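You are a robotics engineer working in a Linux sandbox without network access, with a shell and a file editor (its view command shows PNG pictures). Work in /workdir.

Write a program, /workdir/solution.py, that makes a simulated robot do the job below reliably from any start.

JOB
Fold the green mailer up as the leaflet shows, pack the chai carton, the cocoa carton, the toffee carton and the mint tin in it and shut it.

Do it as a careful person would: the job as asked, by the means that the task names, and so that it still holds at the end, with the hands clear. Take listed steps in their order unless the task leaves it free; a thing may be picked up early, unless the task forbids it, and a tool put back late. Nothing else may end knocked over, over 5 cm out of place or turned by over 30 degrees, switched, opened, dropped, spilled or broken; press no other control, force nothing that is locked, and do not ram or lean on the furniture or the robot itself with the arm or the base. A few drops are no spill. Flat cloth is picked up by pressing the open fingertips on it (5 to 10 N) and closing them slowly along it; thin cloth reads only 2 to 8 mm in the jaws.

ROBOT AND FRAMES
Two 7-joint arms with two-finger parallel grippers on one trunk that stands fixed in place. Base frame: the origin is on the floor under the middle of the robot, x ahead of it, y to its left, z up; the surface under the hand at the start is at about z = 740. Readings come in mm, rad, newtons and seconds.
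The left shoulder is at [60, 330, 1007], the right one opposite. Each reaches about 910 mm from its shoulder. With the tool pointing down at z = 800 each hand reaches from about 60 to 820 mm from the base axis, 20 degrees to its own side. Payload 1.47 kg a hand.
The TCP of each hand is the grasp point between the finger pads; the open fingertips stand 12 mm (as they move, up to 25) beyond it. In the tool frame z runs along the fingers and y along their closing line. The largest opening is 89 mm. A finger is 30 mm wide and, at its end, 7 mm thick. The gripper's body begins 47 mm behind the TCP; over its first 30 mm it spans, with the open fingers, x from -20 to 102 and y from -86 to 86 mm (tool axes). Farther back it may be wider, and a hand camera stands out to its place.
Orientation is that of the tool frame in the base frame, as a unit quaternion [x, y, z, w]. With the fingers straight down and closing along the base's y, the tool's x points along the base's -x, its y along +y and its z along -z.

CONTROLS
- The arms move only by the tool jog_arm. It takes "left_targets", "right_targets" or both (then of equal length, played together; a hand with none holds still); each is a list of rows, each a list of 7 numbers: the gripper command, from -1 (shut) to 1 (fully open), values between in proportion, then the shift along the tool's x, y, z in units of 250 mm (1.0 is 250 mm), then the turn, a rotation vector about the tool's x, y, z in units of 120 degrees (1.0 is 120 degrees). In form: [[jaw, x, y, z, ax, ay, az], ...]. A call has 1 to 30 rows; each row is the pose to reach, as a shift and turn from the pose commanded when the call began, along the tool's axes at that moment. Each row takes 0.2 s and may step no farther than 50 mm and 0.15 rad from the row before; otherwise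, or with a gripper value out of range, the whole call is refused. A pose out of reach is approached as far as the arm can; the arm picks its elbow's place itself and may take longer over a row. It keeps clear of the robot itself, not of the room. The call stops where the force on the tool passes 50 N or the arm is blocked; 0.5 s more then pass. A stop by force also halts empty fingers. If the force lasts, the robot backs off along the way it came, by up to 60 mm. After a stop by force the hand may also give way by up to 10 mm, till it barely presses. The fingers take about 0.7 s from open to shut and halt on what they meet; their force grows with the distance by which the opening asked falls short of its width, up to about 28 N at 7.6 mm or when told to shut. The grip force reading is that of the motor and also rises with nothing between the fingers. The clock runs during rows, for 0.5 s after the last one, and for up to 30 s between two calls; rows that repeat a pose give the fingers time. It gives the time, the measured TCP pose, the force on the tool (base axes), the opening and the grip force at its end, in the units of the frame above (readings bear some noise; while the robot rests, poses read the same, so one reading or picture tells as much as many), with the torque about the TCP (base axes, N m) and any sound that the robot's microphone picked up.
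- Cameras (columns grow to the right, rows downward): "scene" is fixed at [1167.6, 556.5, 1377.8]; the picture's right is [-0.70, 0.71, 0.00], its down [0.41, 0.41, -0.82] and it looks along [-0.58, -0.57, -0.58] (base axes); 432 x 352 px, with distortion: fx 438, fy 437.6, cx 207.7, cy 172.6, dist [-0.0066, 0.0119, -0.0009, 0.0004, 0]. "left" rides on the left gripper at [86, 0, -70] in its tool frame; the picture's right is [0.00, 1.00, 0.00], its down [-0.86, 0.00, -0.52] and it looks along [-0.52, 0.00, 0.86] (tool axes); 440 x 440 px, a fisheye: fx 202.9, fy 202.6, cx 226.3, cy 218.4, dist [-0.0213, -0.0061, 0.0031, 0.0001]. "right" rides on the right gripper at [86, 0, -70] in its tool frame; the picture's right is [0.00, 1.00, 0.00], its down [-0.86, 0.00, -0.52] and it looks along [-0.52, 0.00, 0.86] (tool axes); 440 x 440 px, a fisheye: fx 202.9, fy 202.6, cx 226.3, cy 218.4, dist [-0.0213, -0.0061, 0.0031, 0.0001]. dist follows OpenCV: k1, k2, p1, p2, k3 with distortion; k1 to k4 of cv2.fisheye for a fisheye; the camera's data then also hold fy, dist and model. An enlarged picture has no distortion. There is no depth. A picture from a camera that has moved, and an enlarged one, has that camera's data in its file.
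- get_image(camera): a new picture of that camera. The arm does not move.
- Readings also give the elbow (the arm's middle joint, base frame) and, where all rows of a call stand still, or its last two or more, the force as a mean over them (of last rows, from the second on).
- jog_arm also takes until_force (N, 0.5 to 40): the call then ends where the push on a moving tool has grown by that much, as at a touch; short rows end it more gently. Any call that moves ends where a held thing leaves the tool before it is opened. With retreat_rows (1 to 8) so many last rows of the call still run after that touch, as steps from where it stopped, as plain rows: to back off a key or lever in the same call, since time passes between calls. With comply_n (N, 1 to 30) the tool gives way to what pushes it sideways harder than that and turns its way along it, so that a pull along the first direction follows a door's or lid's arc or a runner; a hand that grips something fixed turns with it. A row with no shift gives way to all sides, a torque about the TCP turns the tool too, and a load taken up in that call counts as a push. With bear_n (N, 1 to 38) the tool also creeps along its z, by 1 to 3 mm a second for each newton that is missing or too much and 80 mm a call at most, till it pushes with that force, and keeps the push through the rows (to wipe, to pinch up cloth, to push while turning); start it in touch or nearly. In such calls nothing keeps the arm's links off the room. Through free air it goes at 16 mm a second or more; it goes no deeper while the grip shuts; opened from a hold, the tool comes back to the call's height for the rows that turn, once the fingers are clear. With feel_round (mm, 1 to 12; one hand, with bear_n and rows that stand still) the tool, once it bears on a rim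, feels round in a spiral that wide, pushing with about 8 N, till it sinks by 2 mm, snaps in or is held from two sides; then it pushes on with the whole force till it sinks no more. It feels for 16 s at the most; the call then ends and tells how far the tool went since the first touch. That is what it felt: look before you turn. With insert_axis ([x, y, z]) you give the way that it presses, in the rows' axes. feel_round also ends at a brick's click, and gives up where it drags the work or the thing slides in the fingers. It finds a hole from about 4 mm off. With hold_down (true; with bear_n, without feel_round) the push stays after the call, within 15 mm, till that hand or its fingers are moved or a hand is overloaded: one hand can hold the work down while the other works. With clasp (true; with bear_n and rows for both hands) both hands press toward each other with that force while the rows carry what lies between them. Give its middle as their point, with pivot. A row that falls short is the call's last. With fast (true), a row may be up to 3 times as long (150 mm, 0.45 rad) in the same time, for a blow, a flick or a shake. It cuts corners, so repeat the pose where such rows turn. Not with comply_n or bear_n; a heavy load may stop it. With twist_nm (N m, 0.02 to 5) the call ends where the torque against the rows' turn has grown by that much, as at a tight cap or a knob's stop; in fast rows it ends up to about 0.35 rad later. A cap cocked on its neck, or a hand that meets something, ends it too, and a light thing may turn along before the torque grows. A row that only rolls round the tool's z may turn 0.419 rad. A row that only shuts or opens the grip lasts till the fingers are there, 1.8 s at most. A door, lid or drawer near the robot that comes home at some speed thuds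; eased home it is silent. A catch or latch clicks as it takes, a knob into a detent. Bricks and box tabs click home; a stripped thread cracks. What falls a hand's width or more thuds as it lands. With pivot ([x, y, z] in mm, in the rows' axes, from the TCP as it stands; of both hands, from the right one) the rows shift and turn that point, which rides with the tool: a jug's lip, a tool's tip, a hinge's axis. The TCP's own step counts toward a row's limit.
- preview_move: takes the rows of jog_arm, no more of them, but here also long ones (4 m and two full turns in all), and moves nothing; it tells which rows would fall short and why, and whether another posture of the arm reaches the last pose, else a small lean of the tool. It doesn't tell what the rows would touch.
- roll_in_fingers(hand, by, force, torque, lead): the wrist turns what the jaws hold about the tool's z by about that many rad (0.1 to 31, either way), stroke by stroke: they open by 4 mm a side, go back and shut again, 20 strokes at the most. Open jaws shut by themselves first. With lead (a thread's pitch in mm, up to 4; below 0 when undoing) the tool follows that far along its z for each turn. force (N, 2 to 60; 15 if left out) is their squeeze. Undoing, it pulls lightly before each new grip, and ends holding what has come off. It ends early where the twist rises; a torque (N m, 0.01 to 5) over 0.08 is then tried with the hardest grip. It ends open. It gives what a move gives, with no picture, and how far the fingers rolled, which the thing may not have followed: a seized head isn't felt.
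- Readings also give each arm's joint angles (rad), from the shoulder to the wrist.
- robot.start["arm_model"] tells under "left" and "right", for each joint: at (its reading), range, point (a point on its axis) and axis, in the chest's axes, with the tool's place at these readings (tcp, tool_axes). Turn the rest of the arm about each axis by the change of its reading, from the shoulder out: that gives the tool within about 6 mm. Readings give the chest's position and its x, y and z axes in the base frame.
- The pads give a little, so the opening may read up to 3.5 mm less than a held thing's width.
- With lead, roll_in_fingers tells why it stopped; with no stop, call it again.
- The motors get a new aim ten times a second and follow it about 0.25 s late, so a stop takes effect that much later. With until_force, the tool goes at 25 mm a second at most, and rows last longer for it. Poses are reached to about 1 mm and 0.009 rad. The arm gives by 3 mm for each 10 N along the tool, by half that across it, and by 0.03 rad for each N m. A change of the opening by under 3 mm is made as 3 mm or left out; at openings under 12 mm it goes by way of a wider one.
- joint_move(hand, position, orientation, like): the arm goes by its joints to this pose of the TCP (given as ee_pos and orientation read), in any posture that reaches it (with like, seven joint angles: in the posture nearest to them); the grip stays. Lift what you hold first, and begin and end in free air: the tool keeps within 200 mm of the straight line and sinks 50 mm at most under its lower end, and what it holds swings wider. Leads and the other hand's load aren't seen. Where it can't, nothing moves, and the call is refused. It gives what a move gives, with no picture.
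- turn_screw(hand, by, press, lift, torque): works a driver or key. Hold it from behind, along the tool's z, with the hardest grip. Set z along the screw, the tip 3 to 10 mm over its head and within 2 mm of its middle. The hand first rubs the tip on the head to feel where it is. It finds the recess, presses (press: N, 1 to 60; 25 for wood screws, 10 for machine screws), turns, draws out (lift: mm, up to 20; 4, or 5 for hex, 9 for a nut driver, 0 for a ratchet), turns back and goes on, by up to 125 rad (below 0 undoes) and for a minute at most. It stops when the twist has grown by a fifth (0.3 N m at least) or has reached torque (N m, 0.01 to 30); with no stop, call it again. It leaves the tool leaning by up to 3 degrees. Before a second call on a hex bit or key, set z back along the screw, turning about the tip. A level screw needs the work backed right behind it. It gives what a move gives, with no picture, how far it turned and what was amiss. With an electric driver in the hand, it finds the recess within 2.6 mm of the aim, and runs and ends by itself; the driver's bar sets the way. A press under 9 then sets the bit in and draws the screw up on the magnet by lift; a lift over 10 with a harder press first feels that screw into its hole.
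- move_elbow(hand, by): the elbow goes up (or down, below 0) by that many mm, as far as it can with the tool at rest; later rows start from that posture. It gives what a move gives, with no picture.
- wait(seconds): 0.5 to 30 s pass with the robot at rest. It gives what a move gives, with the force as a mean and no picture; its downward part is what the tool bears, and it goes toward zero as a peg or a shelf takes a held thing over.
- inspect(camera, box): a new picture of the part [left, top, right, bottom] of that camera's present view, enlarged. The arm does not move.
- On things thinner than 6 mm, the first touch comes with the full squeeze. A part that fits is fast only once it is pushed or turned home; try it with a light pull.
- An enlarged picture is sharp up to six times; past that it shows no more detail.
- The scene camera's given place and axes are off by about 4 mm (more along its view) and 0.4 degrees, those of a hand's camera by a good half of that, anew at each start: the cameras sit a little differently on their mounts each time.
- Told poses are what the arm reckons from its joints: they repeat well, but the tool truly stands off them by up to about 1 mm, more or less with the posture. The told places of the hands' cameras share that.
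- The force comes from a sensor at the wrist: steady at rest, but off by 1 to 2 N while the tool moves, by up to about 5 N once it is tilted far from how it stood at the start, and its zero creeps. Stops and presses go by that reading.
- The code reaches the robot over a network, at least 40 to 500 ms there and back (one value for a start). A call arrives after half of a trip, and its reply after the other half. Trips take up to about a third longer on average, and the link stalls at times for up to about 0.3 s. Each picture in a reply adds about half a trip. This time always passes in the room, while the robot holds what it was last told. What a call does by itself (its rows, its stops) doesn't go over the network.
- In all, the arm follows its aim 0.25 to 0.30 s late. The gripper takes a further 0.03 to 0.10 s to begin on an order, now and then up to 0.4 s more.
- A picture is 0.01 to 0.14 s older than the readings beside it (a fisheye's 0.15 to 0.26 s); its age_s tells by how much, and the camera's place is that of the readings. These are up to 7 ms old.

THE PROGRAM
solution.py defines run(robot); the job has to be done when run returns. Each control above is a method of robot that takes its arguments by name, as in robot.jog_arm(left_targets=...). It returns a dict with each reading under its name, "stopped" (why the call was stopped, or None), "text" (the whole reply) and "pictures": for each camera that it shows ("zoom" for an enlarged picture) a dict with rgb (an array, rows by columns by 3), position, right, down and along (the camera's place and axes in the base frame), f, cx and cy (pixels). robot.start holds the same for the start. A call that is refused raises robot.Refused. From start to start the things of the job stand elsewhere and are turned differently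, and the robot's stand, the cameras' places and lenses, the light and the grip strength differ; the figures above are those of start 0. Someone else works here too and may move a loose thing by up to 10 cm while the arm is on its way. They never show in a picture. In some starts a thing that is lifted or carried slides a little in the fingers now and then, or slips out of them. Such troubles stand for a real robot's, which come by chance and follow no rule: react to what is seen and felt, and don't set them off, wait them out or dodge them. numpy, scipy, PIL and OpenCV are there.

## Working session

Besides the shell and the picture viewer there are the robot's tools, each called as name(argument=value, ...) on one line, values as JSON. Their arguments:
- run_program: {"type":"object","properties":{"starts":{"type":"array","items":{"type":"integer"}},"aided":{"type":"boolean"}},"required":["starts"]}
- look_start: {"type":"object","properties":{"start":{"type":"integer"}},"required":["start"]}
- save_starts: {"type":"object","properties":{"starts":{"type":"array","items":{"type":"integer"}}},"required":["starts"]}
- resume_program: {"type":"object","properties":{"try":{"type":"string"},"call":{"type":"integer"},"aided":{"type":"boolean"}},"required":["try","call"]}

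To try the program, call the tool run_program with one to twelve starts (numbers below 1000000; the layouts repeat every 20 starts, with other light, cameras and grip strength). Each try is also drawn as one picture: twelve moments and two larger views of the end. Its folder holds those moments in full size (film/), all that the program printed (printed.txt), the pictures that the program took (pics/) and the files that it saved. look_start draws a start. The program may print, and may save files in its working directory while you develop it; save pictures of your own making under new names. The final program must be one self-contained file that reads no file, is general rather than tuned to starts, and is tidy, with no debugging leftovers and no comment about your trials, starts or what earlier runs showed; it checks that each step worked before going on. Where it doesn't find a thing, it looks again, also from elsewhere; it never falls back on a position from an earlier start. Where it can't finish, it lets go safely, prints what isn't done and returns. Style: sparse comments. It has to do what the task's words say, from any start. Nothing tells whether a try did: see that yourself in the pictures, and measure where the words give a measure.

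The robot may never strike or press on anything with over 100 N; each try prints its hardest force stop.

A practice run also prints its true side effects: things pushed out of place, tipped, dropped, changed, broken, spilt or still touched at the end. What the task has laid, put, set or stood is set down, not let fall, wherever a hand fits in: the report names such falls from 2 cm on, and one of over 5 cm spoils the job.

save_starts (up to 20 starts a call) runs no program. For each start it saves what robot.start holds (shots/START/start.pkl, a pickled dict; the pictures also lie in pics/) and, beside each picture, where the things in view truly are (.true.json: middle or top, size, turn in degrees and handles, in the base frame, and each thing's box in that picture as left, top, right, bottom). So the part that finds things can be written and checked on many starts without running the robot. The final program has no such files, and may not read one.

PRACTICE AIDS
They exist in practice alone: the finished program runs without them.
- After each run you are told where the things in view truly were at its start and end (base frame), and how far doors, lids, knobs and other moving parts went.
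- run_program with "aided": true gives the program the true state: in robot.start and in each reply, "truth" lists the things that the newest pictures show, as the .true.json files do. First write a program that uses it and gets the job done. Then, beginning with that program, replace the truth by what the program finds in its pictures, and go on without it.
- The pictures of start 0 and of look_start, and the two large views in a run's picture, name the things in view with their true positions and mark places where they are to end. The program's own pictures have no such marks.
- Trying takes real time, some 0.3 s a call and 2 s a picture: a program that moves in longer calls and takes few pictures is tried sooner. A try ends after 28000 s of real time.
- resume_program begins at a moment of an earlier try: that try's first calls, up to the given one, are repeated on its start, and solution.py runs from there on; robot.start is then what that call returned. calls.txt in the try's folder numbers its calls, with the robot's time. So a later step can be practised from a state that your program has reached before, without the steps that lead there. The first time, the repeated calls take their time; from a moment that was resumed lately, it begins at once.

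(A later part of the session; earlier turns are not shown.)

```bash
cd /workdir; sed -n '/STEP pack/,$p' runs/026_start53/log.txt | cut -c1-200 | grep -v -E '^#[0-9]+ t[0-9]+ q' | head -48; echo; sed -n '/pack toffee/,$p' runs/026_start51/log.txt | cut -c1-200 | grep -B2 retry | head -12; echo; sed -n '/STEP pack/,$p' runs/026_start56/log.txt | cut -c1-220 | grep -v -E '^#[0-9]+ t[0-9]+ q' | tail -22
```

```text
STEP pack #128 t228
#129 t229 |R -130,-100,170 o60 q |   
  SEE #132 box 474,50,90 s0.60 err -1.5,0.9,-1.1 gap 1.6 1.5s
#133 t233 |L 304,-87,269 o89 F-0,-1,-1 |R -374,-87,358 o88 F1,-0,0 q0.7,-0.0,-0.9,1.7,0.4,1.4,-0.2 |   
#134 t235 |R -374,-87,359 o88 q |   
#135 t237 |L 69,-271,179 o89 F-1,0,-0 |R -191,-272,180 o88 F0,0,1 q0.3,0.5,0.1,1.6,-0.4,0.5,0.6 0.9,0.7,-0.7,1.6,0.5,0.5,0.0 |   
  SEE #139 mint tin 717,16,23 s0.39 err -1.5,0.4,-1.2
  SEE #139 toffee carton 840,-145,6 s0.23 err -1.9,0.1,-0.5
  SEE #139 chai carton 818,135,48 s0.45 err -0.2,1.3,-1.3
  SEE #139 cocoa carton 668,-166,23 s0.37 err -2.8,1.3,-1.2
pack mint tin inf
fetch mint tin 2.0394250441345587
  to [655.          24.31398746 740.        ] 52.77334294117992 5.6768098074553315
#140 t244 |L 303,-86,269 o89 |R -375,-88,359 o88 F0,0,1 q-0.4,0.0,0.2,1.9,0.5,1.2,-0.4 0.7,-0.0,-0.9,1.7,0.4,1.4,-0.2 |   
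#142 t249 |R -37,-232,57 o58 F1,0,1 q0.8,0.9,-0.5,1.2,0.5,0.8,-0.1 |   
#143 t250 |R -37,-232,57 o58 F0,0,1 q |   
  SEE #146 mint tin 716,16,23 s0.67 err -1.9,-0.3,-1.0
#147 t252 |R -32,-243,8 o58 F1,-0,1 q0.8,1.1,-0.5,1.1,0.5,0.8,-0.2 |   
#148 t254 |R -33,-244,8 o36 F0,-1,0 q | mint -33,-243,11 22 t0   
#149 t256 |R -24,-181,41 o36 F1,-1,-1 q0.7,0.8,-0.3,1.5,0.5,0.7,-0.7 | mint -25,-181,44 52 t0   
#150 t256 |R -24,-181,21 o36 q | mint -26,-182,25 52 t0   
#151 t258 |R -24,-181,8 o36 q | mint -25,-181,11 52 t0   
#152 t260 |R -24,-181,11 o58 q | mint -25,-182,9 53 t0   
#153 t262 |R -28,-179,157 o58 q0.8,0.6,-0.4,1.4,0.4,0.9,-0.6 |   
  SEE #157 mint tin 654,24,53 s0.66 err -1.5,-0.5,0.3
pack mint tin 1.088380319417463
#158 t266 |R -375,-87,359 o89 F0,-1,-0 q0.5,-0.0,-0.7,1.7,0.4,1.4,-0.2 |   
#159 t268 |R -375,-88,359 o89 q |   
#160 t271 |L -20,-183,55 o58 q0.3,0.9,0.2,1.2,-0.0,1.1,1.4 |   
  SEE #164 mint tin 656,25,52 s0.47 err -0.0,-0.0,-0.6
#165 t274 |L -26,-181,6 o58 q0.3,1.0,0.2,1.2,-0.0,1.0,1.3 |   
#166 t276 |L -25,-182,5 o36 q | mint -25,-183,11 52 t0   
#167 t277 |L -25,-181,84 o36 F0,0,-1 q0.3,0.9,0.2,1.1,-0.0,1.2,1.4 | mint -25,-182,89 52 t0   
#168 t279 |L 27,-69,84 o36 q0.1,0.5,0.4,1.7,-0.1,1.1,0.6 | mint 27,-70,90 0 t1   
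#169 t280 |L 26,-69,85 o36 F0,-0,-1 q |   
  SEE #172 box 475,49,90 s0.39 err -0.8,-0.1,-0.7 gap 1.3 1.7s
#173 t283 |L 27,0,82 o36 F0,-0,-1 q0.1,0.3,0.4,2.0,-0.1,1.0,0.6 | mint 27,-1,88 0 t0   
#174 t285 |L 27,-1,21 o36 q0.1,0.4,0.4,2.0,-0.1,0.8,0.6 | mint 27,-2,27 0 t0   
#175 t287 |L 26,-1,8 o36 F-0,-0,-1 q | mint 26,-2,13 0 t0   
#176 t288 |L 26,-1,9 o43 F-0,-0,-1 q |   
#177 t290 |L 27,-0,28 o43 q |   
#178 t292 |L 27,-19,110 o80 q0.1,0.3,0.4,1.9,-0.1,1.0,0.6 |   
in box 0.7794166
#183 t294 |L 26,-108,154 o80 F-1,0,-0 q0.2,0.6,0.4,1.4,-0.1,1.3,0.5 |   
pack toffee carton inf
fetch toffee carton 2.9259851246599524
  to [705.         -95.68601254 740.        ] 66.45291794264078 12.267581632039652
#184 t296 |L 304,-88,269 o88 q-0.4,0.0,0.2,1.9,0.5,1.2,-0.4 |   

#210 t406 |R -210,-249,7 o58 q0.2,0.9,-0.0,1.4,0.2,0.8,2.1 |   
#211 t408 |R -209,-250,7 o29 F1,-0,0 q | toff -212,-249,12 -119 t0   
retry the toffee carton is not square between the fingers
--
#228 t440 |R -209,-248,7 o58 F1,-0,0 q0.2,0.9,-0.0,1.4,0.2,0.8,2.2 |   
#229 t442 |R -209,-248,6 o29 F1,0,0 q | toff -212,-248,12 -121 t0   
retry the toffee carton is not square between the fingers
--
#246 t476 |R -209,-248,8 o60 F1,0,0 q0.2,0.9,-0.0,1.4,0.2,0.8,2.2 |   
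#247 t478 |R -209,-248,7 o29 F1,0,-0 q | toff -211,-248,12 -122 t0   
retry the toffee carton is not square between the fingers

  to [630.         -31.24400481 740.        ] 214.13258225856293 43.010338936694005
#190 t356 |L 305,-88,268 o88 |R -425,-84,358 o89 q-0.4,0.1,0.1,1.8,0.5,1.3,-0.5 0.6,-0.0,-0.8,1.7,0.4,1.4,-0.2 |   
#191 t358 |R -425,-84,359 o89 F-1,-0,-0 q |   
#192 t361 |R -258,-349,45 o69 F-1,-0,-0 q0.9,1.4,-1.0,1.1,0.0,0.5,1.4 |   
  SEE #196 mint tin 861,-184,155 s0.43 err 2.0,-0.3,0.8
#197 t366 |R -284,-381,16 o68 F-1,0,-0 q0.8,1.5,-1.0,0.9,0.0,0.6,1.4 |   
#198 t368 |R -284,-381,17 o36 q | mint -286,-384,10 142 t0   
#199 t371 |R -134,-150,50 o36 F-1,-1,-0 q1.3,1.0,-0.9,2.2,-0.3,-0.8,0.9 | mint -132,-154,43 -159 t0   
#200 t372 |R -134,-150,29 o36 F-0,-0,-1 q1.2,1.0,-0.9,2.2,-0.3,-0.8,0.9 | mint -132,-154,22 -159 t0   
#201 t374 |R -133,-150,16 o36 F-1,-0,-1 q | mint -132,-154,10 -159 t0   
#202 t377 |R -135,-146,20 o68 F-1,-0,-0 q |   
#203 t378 |R -140,-136,158 o68 q1.4,0.6,-1.1,2.3,-0.5,-0.6,0.9 |   
  SEE #207 mint tin 632,-30,202 s0.33 err 2.0,0.8,0.7
pack mint tin 3.63685657892101
#208 t385 |R -419,-86,355 o89 q-0.2,0.7,-0.1,0.7,-2.7,-1.7,3.0 |   ['right hand out of reach, approached as far as the arm can: row 8 (row 8: joint 6 at its end (1 is at the shoulder); short by 7.0 mm and 0.017 rad)']
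#209 t386 |L 306,-88,268 o88 |R -329,-107,282 o79 q0.1,0.9,-0.2,0.6,-2.7,-1.7,3.1 |   ['right hand out of reach, approached as far as the arm can: row 3 (row 3: joint 6, 7 at its end (1 is at the shoulder); short by 11.0
retry a pose was out of reach
#210 t389 |R -418,-85,352 o89 q-0.2,0.7,0.1,0.7,-2.8,-1.7,3.1 |   ['right hand out of reach, approached as far as the arm can: row 3 (row 3: joint 6, 7 at its end (1 is at the shoulder); short by 11.0 mm and 0.017 rad)']
#211 t391 |L 128,-226,200 o88 |R -262,-210,233 o89 q0.0,0.3,0.1,1.9,-0.0,0.5,0.1 0.5,1.2,-1.6,0.6,-1.6,-1.5,3.1 |   ['right hand out of reach, approached as far as the arm can: row 6 (row 6: joint 7 at its end (1 is at t
FAILED a pose was out of reach
END 476,100,90 s0.61 err 1.6,0.2,0.3 E281 M -0,2,1 90 t0 mint -132,-154,9 -159 t0 toff 130,-448,10 -65 t0 chai -26,-374,11 135 t0 coco -154,-316,10 -126 t0 bw=89 fw=89 lbe=90 lfe=89 liw=99 low=90 lwt=81 rbe=89 rfe=89 riw
Not done: packing the goods, folding the lid's flaps, shutting the lid (a pose was out of reach).
```

```bash
cd /workdir && sed -n '/^ears/,$p' runs/026_start46/log.txt | cut -c1-260 | head -9; grep -h -E "leant|stopped in|reach" runs/026*/log.txt | cut -c1-250 | head -20; for n in 51 53 56; do grep -B3 click runs/026_start$n/log.txt | cut -c1-150; done
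```

```text
ears 90 105
#104 t175 |R -267,-6,189 o54 F1,0,2 T-4,32,-1 q-0.1,0.0,0.2,2.3,1.0,1.2,-0.5 |   
#105 t178 |L 98,49,35 o4 F-0,1,-0 q-0.4,0.9,-0.1,2.0,1.1,1.9,0.2 | M 16,-1,43 87 t30 bw=87  
#106 t180 |L 98,49,35 o4 |R -161,-6,108 o54 F1,0,2 T-1,23,-3 q0.1,0.2,0.3,2.3,1.4,0.7,-0.7 | low=-3  
#107 t187 |L 74,49,34 o4 F2,1,3 T-11,71,12 |R -79,-7,65 o55 F-2,1,5 T-4,33,-7 q-0.0,0.4,-0.2,2.4,1.2,1.2,0.4 0.2,0.5,0.4,2.1,1.3,0.7,-0.6 | M -1,-2,3 87 t1 lfe=90 low=84 row=3 rwt=2  
#108 t191 |L 75,49,34 o4 F4,-0,3 T-16,63,21 |R -70,-9,41 o42 F-8,7,28 T-15,86,6 q0.8,0.7,-0.1,1.6,0.2,1.0,0.7 | M 1,-3,3 87 t1 lbe=102 lfe=94 liw=40 low=91  
#109 t193 |R -78,-10,41 o41 F-2,5,24 T-26,43,-2 q | lbe=92 lfe=90 liw=43 low=85 lwt=2  
#110 t195 |R -79,-10,41 o41 F-3,4,24 T-27,43,1 q |   
#111 t196 |R F-4,6,31 T-19,53,-3 q |   
#193 t307 |R -195,-368,12 o30 F0,-0,1 q |  stopped in row 3 (right hand): the force on the tool changed by as much as was asked; the commanded pose now lies on the row's line, as far along as the tool got 
#208 t385 |R -419,-86,355 o89 q-0.2,0.7,-0.1,0.7,-2.7,-1.7,3.0 |   ['right hand out of reach, approached as far as the arm can: row 8 (row 8: joint 6 at its end (1 is at the shoulder); short by 7.0 mm and 0.017 rad)']
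#209 t386 |L 306,-88,268 o88 |R -329,-107,282 o79 q0.1,0.9,-0.2,0.6,-2.7,-1.7,3.1 |   ['right hand out of reach, approached as far as the arm can: row 3 (row 3: joint 6, 7 at its end (1 is at the shoulder); short by 11.0 mm and 0.017 rad)']
retry a pose was out of reach
#210 t389 |R -418,-85,352 o89 q-0.2,0.7,0.1,0.7,-2.8,-1.7,3.1 |   ['right hand out of reach, approached as far as the arm can: row 3 (row 3: joint 6, 7 at its end (1 is at the shoulder); short by 11.0 mm and 0.017 rad)']
#211 t391 |L 128,-226,200 o88 |R -262,-210,233 o89 q0.0,0.3,0.1,1.9,-0.0,0.5,0.1 0.5,1.2,-1.6,0.6,-1.6,-1.5,3.1 |   ['right hand out of reach, approached as far as the arm can: row 6 (row 6: joint 7 at its end (1 is at the shoulder); short by 22.0 mm
FAILED a pose was out of reach
Not done: packing the goods, folding the lid's flaps, shutting the lid (a pose was out of reach).
#104 t208 |R -84,-7,22 o10 F-1,3,8 T-1,8,17 q |   
#105 t210 |R F-2,3,11 T7,11,22 q |   
#106 t211 |R F-3,6,16 T16,20,24 q | liw=104 lwt=76  
#107 t212 |R -84,-8,20 o10 F-4,6,19 T27,21,24 q | liw=100 lwt=80  ['heard: click']
--
#134 t282 |L 85,-7,23 o10 |R -86,-7,20 o10 F0,0,1 q | M -2,0,2 90 t0 riw=109 rwt=71  
#135 t284 |L F2,3,8 q |   
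#136 t285 |L 84,-7,23 o10 F3,6,14 T16,-10,1 q | riw=106 rwt=74  
#137 t286 |L 84,-8,22 o10 F3,6,18 T17,-13,-5 q | riw=100 rwt=80  ['heard: click']
#90 t156 |R -82,-6,22 o17 F3,1,-1 T5,-15,21 q | liw=90 lwt=79  
#91 t157 |R -85,-7,22 o10 F0,1,-0 q | liw=108 lwt=72  
#92 t158 |R -84,-7,21 o10 F-1,2,4 q | liw=103 lwt=78  
#93 t159 |R -84,-7,20 o10 F-0,0,5 q | liw=100 lwt=80  ['heard: click']
--
#118 t211 |L 72,-8,24 o38 F2,-1,4 |R -84,-7,19 o10 F-1,-1,0 q1.0,0.4,-0.8,2.2,0.4,0.8,-0.1 | riw=41 rwt=99  
#119 t213 |L 83,-6,24 o20 F-1,0,1 T-2,19,-2 |R -83,-6,19 o10 F1,-1,-0 q | rfe=90 riw=80 rwt=86  
#120 t214 |L 85,-7,23 o12 F1,-0,2 |R -84,-6,19 o10 q | riw=105 rwt=71  
#121 t216 |L 86,-8,22 o10 F2,1,6 T6,-10,17 q | riw=100 rwt=80  ['heard: click']
#140 t242 |R -84,-8,21 o9 F0,2,7 q |   
#141 t243 |R F-2,4,12 q |   
#142 t245 |R -83,-8,20 o10 F-3,6,15 T16,10,7 q | liw=101 lwt=79  
#143 t246 |R -83,-9,19 o10 F-3,5,17 T18,13,7 q |   ['heard: click']
--
#168 t309 |L 72,-7,23 o37 F-0,0,1 |R -85,-7,18 o10 F0,-1,-1 q0.5,0.3,-0.4,2.3,0.2,0.7,-0.0 | M -0,1,2 91 t0 riw=43 rwt=99  
#169 t312 |L 83,-6,24 o18 F-3,1,-0 T1,33,-9 |R -84,-7,18 o10 F3,-1,-2 q | M 2,2,2 91 t1 rfe=89 riw=84 rwt=83  
#170 t314 |L 85,-7,24 o10 F-0,0,-1 |R -86,-7,18 o10 F1,-0,-0 q | M -0,1,1 91 t0 riw=109 rwt=71  
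#171 t316 |L 85,-7,22 o10 F0,2,6 q | riw=100 rwt=80  ['heard: click']
```

```bash
cd /workdir && sed -n '/STEP fold_back/,/^ears/p' runs/026_start46/log.txt | cut -c1-200 | head -24; sed -n '/pack toffee/,$p' runs/026_start53/log.txt | cut -c1-200 | sed -n '7,14p'; for n in 51 53 56; do grep -E " t(2|3|4)[0-9] " runs/026_start$n/log.txt | grep -E "M [-0-9,]+ [-0-9]+ t[2-4][0-9]" | cut -c1-200; done
```

```text
STEP fold_back #66 t96
#67 t99 |L -81,-57,34 o3 F1,-0,4 q0.0,0.5,0.2,1.9,0.3,0.9,-2.1 | M -39,-13,2 60 t0   
#68 t103 |L 73,-51,145 o30 q-0.0,0.4,0.2,1.7,0.3,1.2,-2.1 | fw=88  
#69 t104 q |   
  SEE #72 box 489,148,60 s0.64 err -1.5,0.7,-0.4 gap 1.6 1.3s
  BEND ('front', 0) 130
#73 t110 |L 165,110,150 o24 F-0,0,-1 q-0.3,0.4,-0.1,1.9,0.6,1.6,-1.1 |   
#74 t112 |L 129,110,1 o24 q-0.6,1.0,-0.0,1.8,1.0,1.7,-1.5 |   
#75 t113 q |   
  SEE #78 box 489,147,60 s0.59 err -0.8,-0.2,-0.4 gap 1.1 1.6s
#79 t117 |L 81,88,2 o24 q-0.5,1.0,0.0,2.0,1.1,1.7,-1.6 |   
#80 t119 |L 72,83,2 o3 F-1,1,1 q |   
#81 t124 |L 48,76,26 o5 F-1,0,3 q-0.0,0.7,-0.2,2.0,0.9,1.5,1.1 | M 1,10,2 88 t0 bw=124 row=-2  
#82 t126 |L 73,30,23 o3 T-4,18,-7 q | bw=133  
#83 t127 |L 72,29,21 o3 F1,1,3 T-19,23,-3 q | bw=136  
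#84 t135 q |   
#85 t137 |L 73,52,33 o4 F0,-0,1 T-2,20,2 q-0.0,0.3,-0.2,2.4,1.2,1.2,0.4 | M -2,5,4 87 t1 bw=90 rbe=-4  
END 480,155,90 s0.00 err 5.0,2.5,3.0 E230 M -3,5,4 87 t1 mint -269,-250,9 166 t0 toff -307,-169,10 -141 t0 chai 12,-260,11 54 t0 coco -159,-277,10 4 t0 bw=90 fw=88 lfe=-13 rbe=-4 rfe=-13 row=-2
STEP fold_right #86 t137
#87 t140 |L 72,52,33 o4 F-0,-0,1 T-1,22,-2 |R -199,0,170 o60 F1,1,2 T-7,21,-6 q-0.1,0.1,0.4,2.2,0.9,1.0,-0.3 |   
#88 t141 q |   
  SEE #91 box 474,151,87 s0.49 err -0.6,-0.8,0.4 gap 7.0 1.7s
#92 t146 |R -126,82,26 o0 F1,0,2 T-7,31,-4 q0.0,0.4,0.5,2.4,1.5,0.8,-1.4 |   
#93 t150 |R -53,24,22 o0 F-0,-0,1 q0.7,0.7,0.0,1.5,0.3,1.1,0.1 | lbe=161  
#187 t302 q |   
  SEE #190 toffee carton 839,-145,7 s0.16 err -3.4,-0.1,-0.0
#191 t304 |R -195,-367,13 o58 F0,-0,1 q0.5,1.1,-0.4,1.2,0.6,0.3,-0.2 |   
#192 t306 |R -195,-367,13 o30 q | toff -196,-364,12 -173 t2   
retry the toffee carton is not square between the fingers
#193 t307 |R -195,-368,12 o30 F0,-0,1 q |  stopped in row 3 (right hand): the force on the tool changed by as much as was asked; the commanded pose now lies on the row's line, as far along as the tool
#194 t308 |R -196,-366,13 o42 q | toff -197,-364,10 -173 t0   
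#195 t311 |R -200,-327,139 o42 q0.6,0.8,-0.5,1.5,0.5,0.4,-0.2 |   
#98 t190 |L 99,53,35 o3 |R -268,-7,189 o55 F3,-1,0 T11,27,18 q-0.1,0.9,-0.2,2.1,1.4,1.9,0.1 | M 18,2,56 90 t40 bw=85  
#86 t141 |L 99,51,35 o3 q-0.0,1.0,-0.5,2.0,1.3,2.1,0.1 | M 20,-1,56 90 t40 bw=86  
#133 t223 |L 100,52,34 o3 F0,0,-1 q-0.4,1.0,-0.3,1.9,1.1,2.0,0.1 | M 20,1,55 90 t40 bw=84  
```

```bash
cd /workdir && grep -E "STEP| q[-0-9]" runs/026_start51/log.txt | sed '/STEP pack/,$d' | sed -E 's/ [FT][-0-9,]+//g; s/ \| .*$//; s/ t[0-9]+//' | cut -c1-150
```

```text
STEP survey #0
#5 |L 30,-84,178 o89 |R 49,176,178 o89 q0.7,0.1,-0.2,2.1,0.0,1.0,-1.6 -1.2,0.1,1.6,2.2,-0.1,1.0,-1.6
STEP fold_front #15
#16 |R -15,393,360 o89 q-1.6,0.7,1.8,1.7,-0.2,1.4,0.2
#18 |L -4,58,5 o89 q0.8,0.7,-0.1,1.7,0.1,0.7,0.6
#23 |L 15,-2,2 o90 q0.7,0.5,-0.1,2.0,0.1,0.6,0.5
#24 |L 17,-4,138 o89 q0.8,0.3,-0.2,1.9,0.1,1.0,0.6
#30 |L -2,50,5 o89 q0.7,0.6,-0.1,1.9,0.1,0.7,0.5
#36 |L 7,37,138 o89 q0.7,0.3,-0.1,1.9,0.1,1.0,0.6
#41 |L -67,-185,269 o89 q0.4,-0.0,-0.4,2.0,0.5,1.1,-0.2
#43 |L 54,-145,1 o24 q-0.0,0.9,-0.4,2.4,1.7,1.9,-1.6
#48 |L 36,-91,1 o24 q0.1,0.9,-0.3,2.4,1.8,1.8,-1.6
#50 |L 32,-32,28 o3 q1.9,1.0,-1.1,2.1,0.2,0.8,0.6
#58 |L 32,-51,34 o3 q1.7,0.3,-1.0,2.5,0.4,0.2,0.3
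STEP fold_back #59
#60 |L -48,18,34 o3 q0.4,0.6,0.0,1.8,0.5,0.9,-2.0
#61 |L 72,-51,146 o30 q0.4,0.4,-0.1,1.7,0.4,1.2,-2.0
#66 |L 164,110,150 o24 q0.0,0.3,-0.3,2.0,0.8,1.5,-1.1
#67 |L 129,111,1 o24 q-0.2,0.9,-0.2,2.0,1.3,1.8,-1.6
#72 |L 81,88,1 o24 q-0.1,0.9,-0.1,2.1,1.4,1.7,-1.7
#74 |L 46,78,26 o3 q0.2,0.6,-0.3,2.0,1.1,1.5,1.1
#78 |L 72,51,34 o3 q0.3,0.3,-0.3,2.5,1.4,1.1,0.4
STEP fold_right #79
#80 |R -199,0,170 o60 q-0.3,0.1,0.3,2.2,0.8,1.2,-0.5
#85 |R -126,82,26 o0 q-0.2,0.4,0.4,2.4,1.2,0.9,-1.4
#86 |R -53,24,23 o0 q0.5,0.6,0.1,1.8,0.2,1.0,0.0
#88 |R -174,-9,87 o0 q-0.1,0.3,0.2,2.2,0.9,1.0,-0.9
#89 |R -119,-90,11 o0 q-0.0,0.6,0.3,2.0,1.1,0.7,-0.7
#90 |R -54,-22,9 o0 q0.6,0.5,0.0,1.9,0.3,0.7,0.2
#92 |R -175,-25,85 o0 q-0.1,0.2,0.3,2.3,1.1,0.8,-0.7
#97 |R -267,-7,189 o55 q-0.3,0.1,0.1,2.1,0.8,1.3,-0.6
#98 |L 99,53,35 o3 |R -268,-7,189 o55 q-0.1,0.9,-0.2,2.1,1.4,1.9,0.1
#99 |L 99,54,35 o3 |R -161,-8,108 o55 q-0.1,0.2,0.3,2.3,1.1,0.9,-0.7
#100 |L 77,53,33 o3 |R -80,-8,64 o56 q0.3,0.3,-0.3,2.5,1.4,1.1,0.4 0.0,0.4,0.3,2.1,1.1,0.8,-0.7
#101 |L 74,54,33 o3 |R -71,-7,22 o38 q0.6,0.5,-0.0,1.9,0.1,0.8,0.5
#109 |L 182,55,123 o24 q0.2,0.1,-0.5,2.5,1.0,1.3,0.6
STEP fold_left #110
#111 |L 200,-0,170 o60 q0.1,0.1,-0.4,2.1,0.8,1.4,-0.6
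#116 |L 125,82,26 o0 q0.2,0.4,-0.3,2.4,1.1,1.2,-1.5
#117 |L 53,24,23 o0 q0.7,0.5,-0.4,2.0,0.4,1.0,-0.3
#119 |L 175,-10,87 o0 q0.2,0.3,-0.4,2.1,0.9,1.3,-1.1
#120 |L 121,-90,12 o0 q0.3,0.6,-0.3,2.0,1.2,1.1,-0.9
#121 |L 53,-23,9 o0 q0.8,0.5,-0.4,2.1,0.6,0.7,-0.2
#123 |L 174,-24,85 o0 q0.3,0.3,-0.4,2.2,1.0,1.1,-0.8
#128 |L 268,-7,189 o54 q0.1,0.3,-0.5,2.0,0.8,1.6,-0.8
#130 |L 172,-7,-77 o54 q-0.2,1.3,-0.2,1.7,1.3,1.8,-1.4
#131 |L 80,-8,64 o55 |R -88,-8,20 o10 q0.3,0.4,-0.3,2.2,1.1,1.2,-0.8
#132 |L 71,-7,23 o36 |R -86,-7,20 o10 q0.9,0.4,-0.5,2.1,0.3,0.8,0.2
#139 |L 85,-7,132 o36 q0.9,0.2,-0.5,2.0,0.1,1.1,0.3
#140 |L 200,-78,269 o88 q0.6,-0.0,-0.7,2.0,0.5,1.1,-0.2
#142 |R -144,-1,20 o10 q0.5,0.4,-0.0,2.1,0.1,0.8,0.4
#143 |R -130,-100,170 o60 q0.4,0.3,-0.1,1.8,0.0,1.1,0.3
```

```bash
cd /workdir && ls && cat src/a_core.py
```

```text
__pycache__
dev
ed.py
geo.py
lg.sh
mk.sh
mont.py
pics
res.py
runs
shots
solution.py
src
start0
summ.py
"""Folds the green mailer, packs the four goods in it and shuts it."""
import re
from contextlib import suppress
from functools import cached_property

import cv2
import numpy as np
from scipy.ndimage import binary_opening, map_coordinates, uniform_filter
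from scipy.optimize import least_squares
from scipy.spatial.transform import Rotation as Rot, Slerp

TABLE = 740.0
HANDS = ('left', 'right')
SHOULDERS = {'left': np.array([60, 330, 1007]), 'right': np.array([60, -330, 1007])}
X, Y, Z = np.eye(3)


class Failed(Exception):
    pass


class OutOfReach(Failed):
    pass


def vec(*v):
    return np.array(v, float)


def unit(v):
    return np.asarray(v, float) / np.linalg.norm(v)


def turn(axis, degrees):
    return Rot.from_rotvec(unit(axis) * np.radians(degrees)).as_matrix()


def cs(degrees):
    return np.cos(np.radians(degrees)), np.sin(np.radians(degrees))


def wrap(degrees, period=360):
    return (degrees + period / 2) % period - period / 2


def span(a, b, step=8):
    """Values after a up to b."""
    return np.linspace(a, b, max(1, int(np.ceil(abs(b - a) / step))) + 1)[1:]


def tool(wrist, camera):
    """Tool axes from the directions in which the wrist and the camera lie."""
    z = -unit(wrist)
    x = unit(camera - z * np.dot(camera, z))
    return np.column_stack([x, np.cross(z, x), z])


def blend(at, keys):
    """The orientation at a value between {value: orientation} keys."""
    knots = sorted(keys)
    return Slerp(knots, Rot.from_matrix([keys[k] for k in knots]))(np.clip(at, knots[0], knots[-1])).as_matrix()


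def finger_length(opening):
    """How far the fingertips stand beyond the TCP."""
    return np.sqrt(55 ** 2 - (opening / 2 - 9.035) ** 2) - 29.95


class Frame:
    """A place on the table. For the mailer: the middle of its base, y toward the lid."""

    def __init__(self, x, y, yaw):
        self.origin, self.yaw, self.axes = vec(x, y, TABLE), yaw, turn(Z, yaw)

    def world(self, points):
        return self.origin + np.asarray(points, float) @ self.axes.T

    def local(self, points):
        return (np.asarray(points, float) - self.origin) @ self.axes

    def toward(self, other, part):
        part = np.clip(part, 0, 1)
        return Frame(*(self.origin + part * (other.origin - self.origin))[:2], self.yaw + part * wrap(other.yaw - self.yaw))

    def gap(self, other):
        return np.hypot(np.linalg.norm(other.origin - self.origin), wrap(other.yaw - self.yaw))

    def tip(self, point, axes, opening=0):
        """The hand's pose that puts the middle of its fingertips at a point of this frame."""
        axes = self.axes @ axes
        return self.world(point) - axes[:, 2] * finger_length(opening), axes, opening


class Arms:
    """Moves the hands through absolute poses (TCP, axes, opening)."""

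    def __init__(self, robot):
        self.robot, self.last = robot, robot.start
        self.aim = {h: (*self.pose(h), self.opening(h) if self.opening(h) > 4 else 0) for h in HANDS}
        self.heard = ''

    def pose(self, hand):
        return vec(*self.last[hand + '_ee_pos']), Rot.from_quat(self.last[hand + '_orientation']).as_matrix()

    def opening(self, hand):
        return self.last[hand + '_opening']

    def force(self, hand):
        return vec(*self.last[hand + '_ft_force'])

    def torque(self, hand):
        return vec(*self.last[hand + '_moment'])

    def note(self, reply):
        self.last = reply
        self.heard += reply['text']

    def wait(self, seconds):
        self.note(self.robot.wait(seconds=seconds))

    def rows(self, hand, poses):
        p0, r0, _ = self.aim[hand]
        return [[float(v) for v in (np.clip(o / 44.5 - 1, -1, 1), *(p - p0) @ r0 / 250,
                                    *Rot.from_matrix(r0.T @ r).as_rotvec() / np.radians(120))] for p, r, o in poses]

    def split(self, paths, step, swing):
        now, out = dict(self.aim), {h: [] for h in paths}
        for i in range(max(map(len, paths.values()))):
            goal = {h: path[min(i, len(path) - 1)] for h, path in paths.items()}
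            spin = {h: Rot.from_matrix(now[h][1].T @ goal[h][1]).as_rotvec() for h in paths}
            count = int(max(max(np.linalg.norm(goal[h][0] - now[h][0]) / step, np.linalg.norm(spin[h]) / swing,
                                abs(goal[h][2] - now[h][2]) / 20) for h in paths)) + 1
            for h in paths:
                (p0, r0, o0), (p1, _, o1) = now[h], goal[h]
                out[h] += [(p0 + u * (p1 - p0), r0 @ Rot.from_rotvec(u * spin[h]).as_matrix(), o0 + u * (o1 - o0))
                           for u in np.arange(1, count + 1) / count]
            now = goal
        return out

    def go(self, paths, step=45, swing=0.14, settle=0, **touch):
        poses = {h: p + p[-1:] * settle for h, p in self.split(paths, step, swing).items()}
        while any(poses.values()):
            part = {h: p[:30] for h, p in poses.items()}
            self.note(self.robot.jog_arm(**{h + '_targets': self.rows(h, p) for h, p in part.items()}, **touch))
            stop = self.last['stopped'] or ''
            row = re.search(r'row (\d+)', stop)
            done = int(row.group(1)) if row else 30
            self.aim.update({h: p[:done][-1] for h, p in part.items()})
            short = [h for h in part if h + ' hand out of reach' in self.last['text']]
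            for h in HANDS if stop else short:
                self.aim[h] = (*self.pose(h), self.aim[h][2])
            if stop and touch:
                return
            if stop and 'left the tool' not in stop:
                raise Failed(stop)
            if short:
                raise OutOfReach('a pose was out of reach')
            poses = {h: p[done - bool(stop):] for h, p in poses.items()}
            if stop:
                poses = self.split(poses, step, swing)

    def straighten(self, hand):
        """Bring a drifted elbow back over the arm; the hand has to be in free air."""
        (tcp, axes, _), inward = self.aim[hand], -np.sign(SHOULDERS[hand][1])
        x, y, _ = tcp - 247 * axes[:, 2] - SHOULDERS[hand]
        like = [float(inward * np.arctan2(y, x)), 0, 0, 1.8, 0, 1.4, 0]
        if np.abs(np.subtract(self.last[hand + '_joint angles'], like)[[0, 2]]).max() > .2:
            self.note(self.robot.joint_move(hand=hand, position=tcp.tolist(), orientation=Rot.from_matrix(axes).as_quat().tolist(),
                                            like=like))

    def shifted(self, hand, by, opening=None):
        p, r, o = self.aim[hand]
        return p + by, r, o if opening is None else opening

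    def ease(self, hand, opening):
        """Stop pushing, then move the fingers."""
        self.go({hand: [(*self.pose(hand), self.aim[hand][2]), (*self.pose(hand), opening)]}, settle=2)

    def press(self, hand, newtons):
        """From just over a surface, go down till the hand bears on it with this force."""
        zero = self.force(hand)[2]
        for _ in range(7):
            missing = newtons - (self.force(hand)[2] - zero)
            if missing < 0.25 * newtons:
                return
            self.go({hand: [self.shifted(hand, -Z * np.clip(missing / 3.6, 1, 5))]}, step=2.5)
        raise Failed('nothing was felt under the fingers')
```

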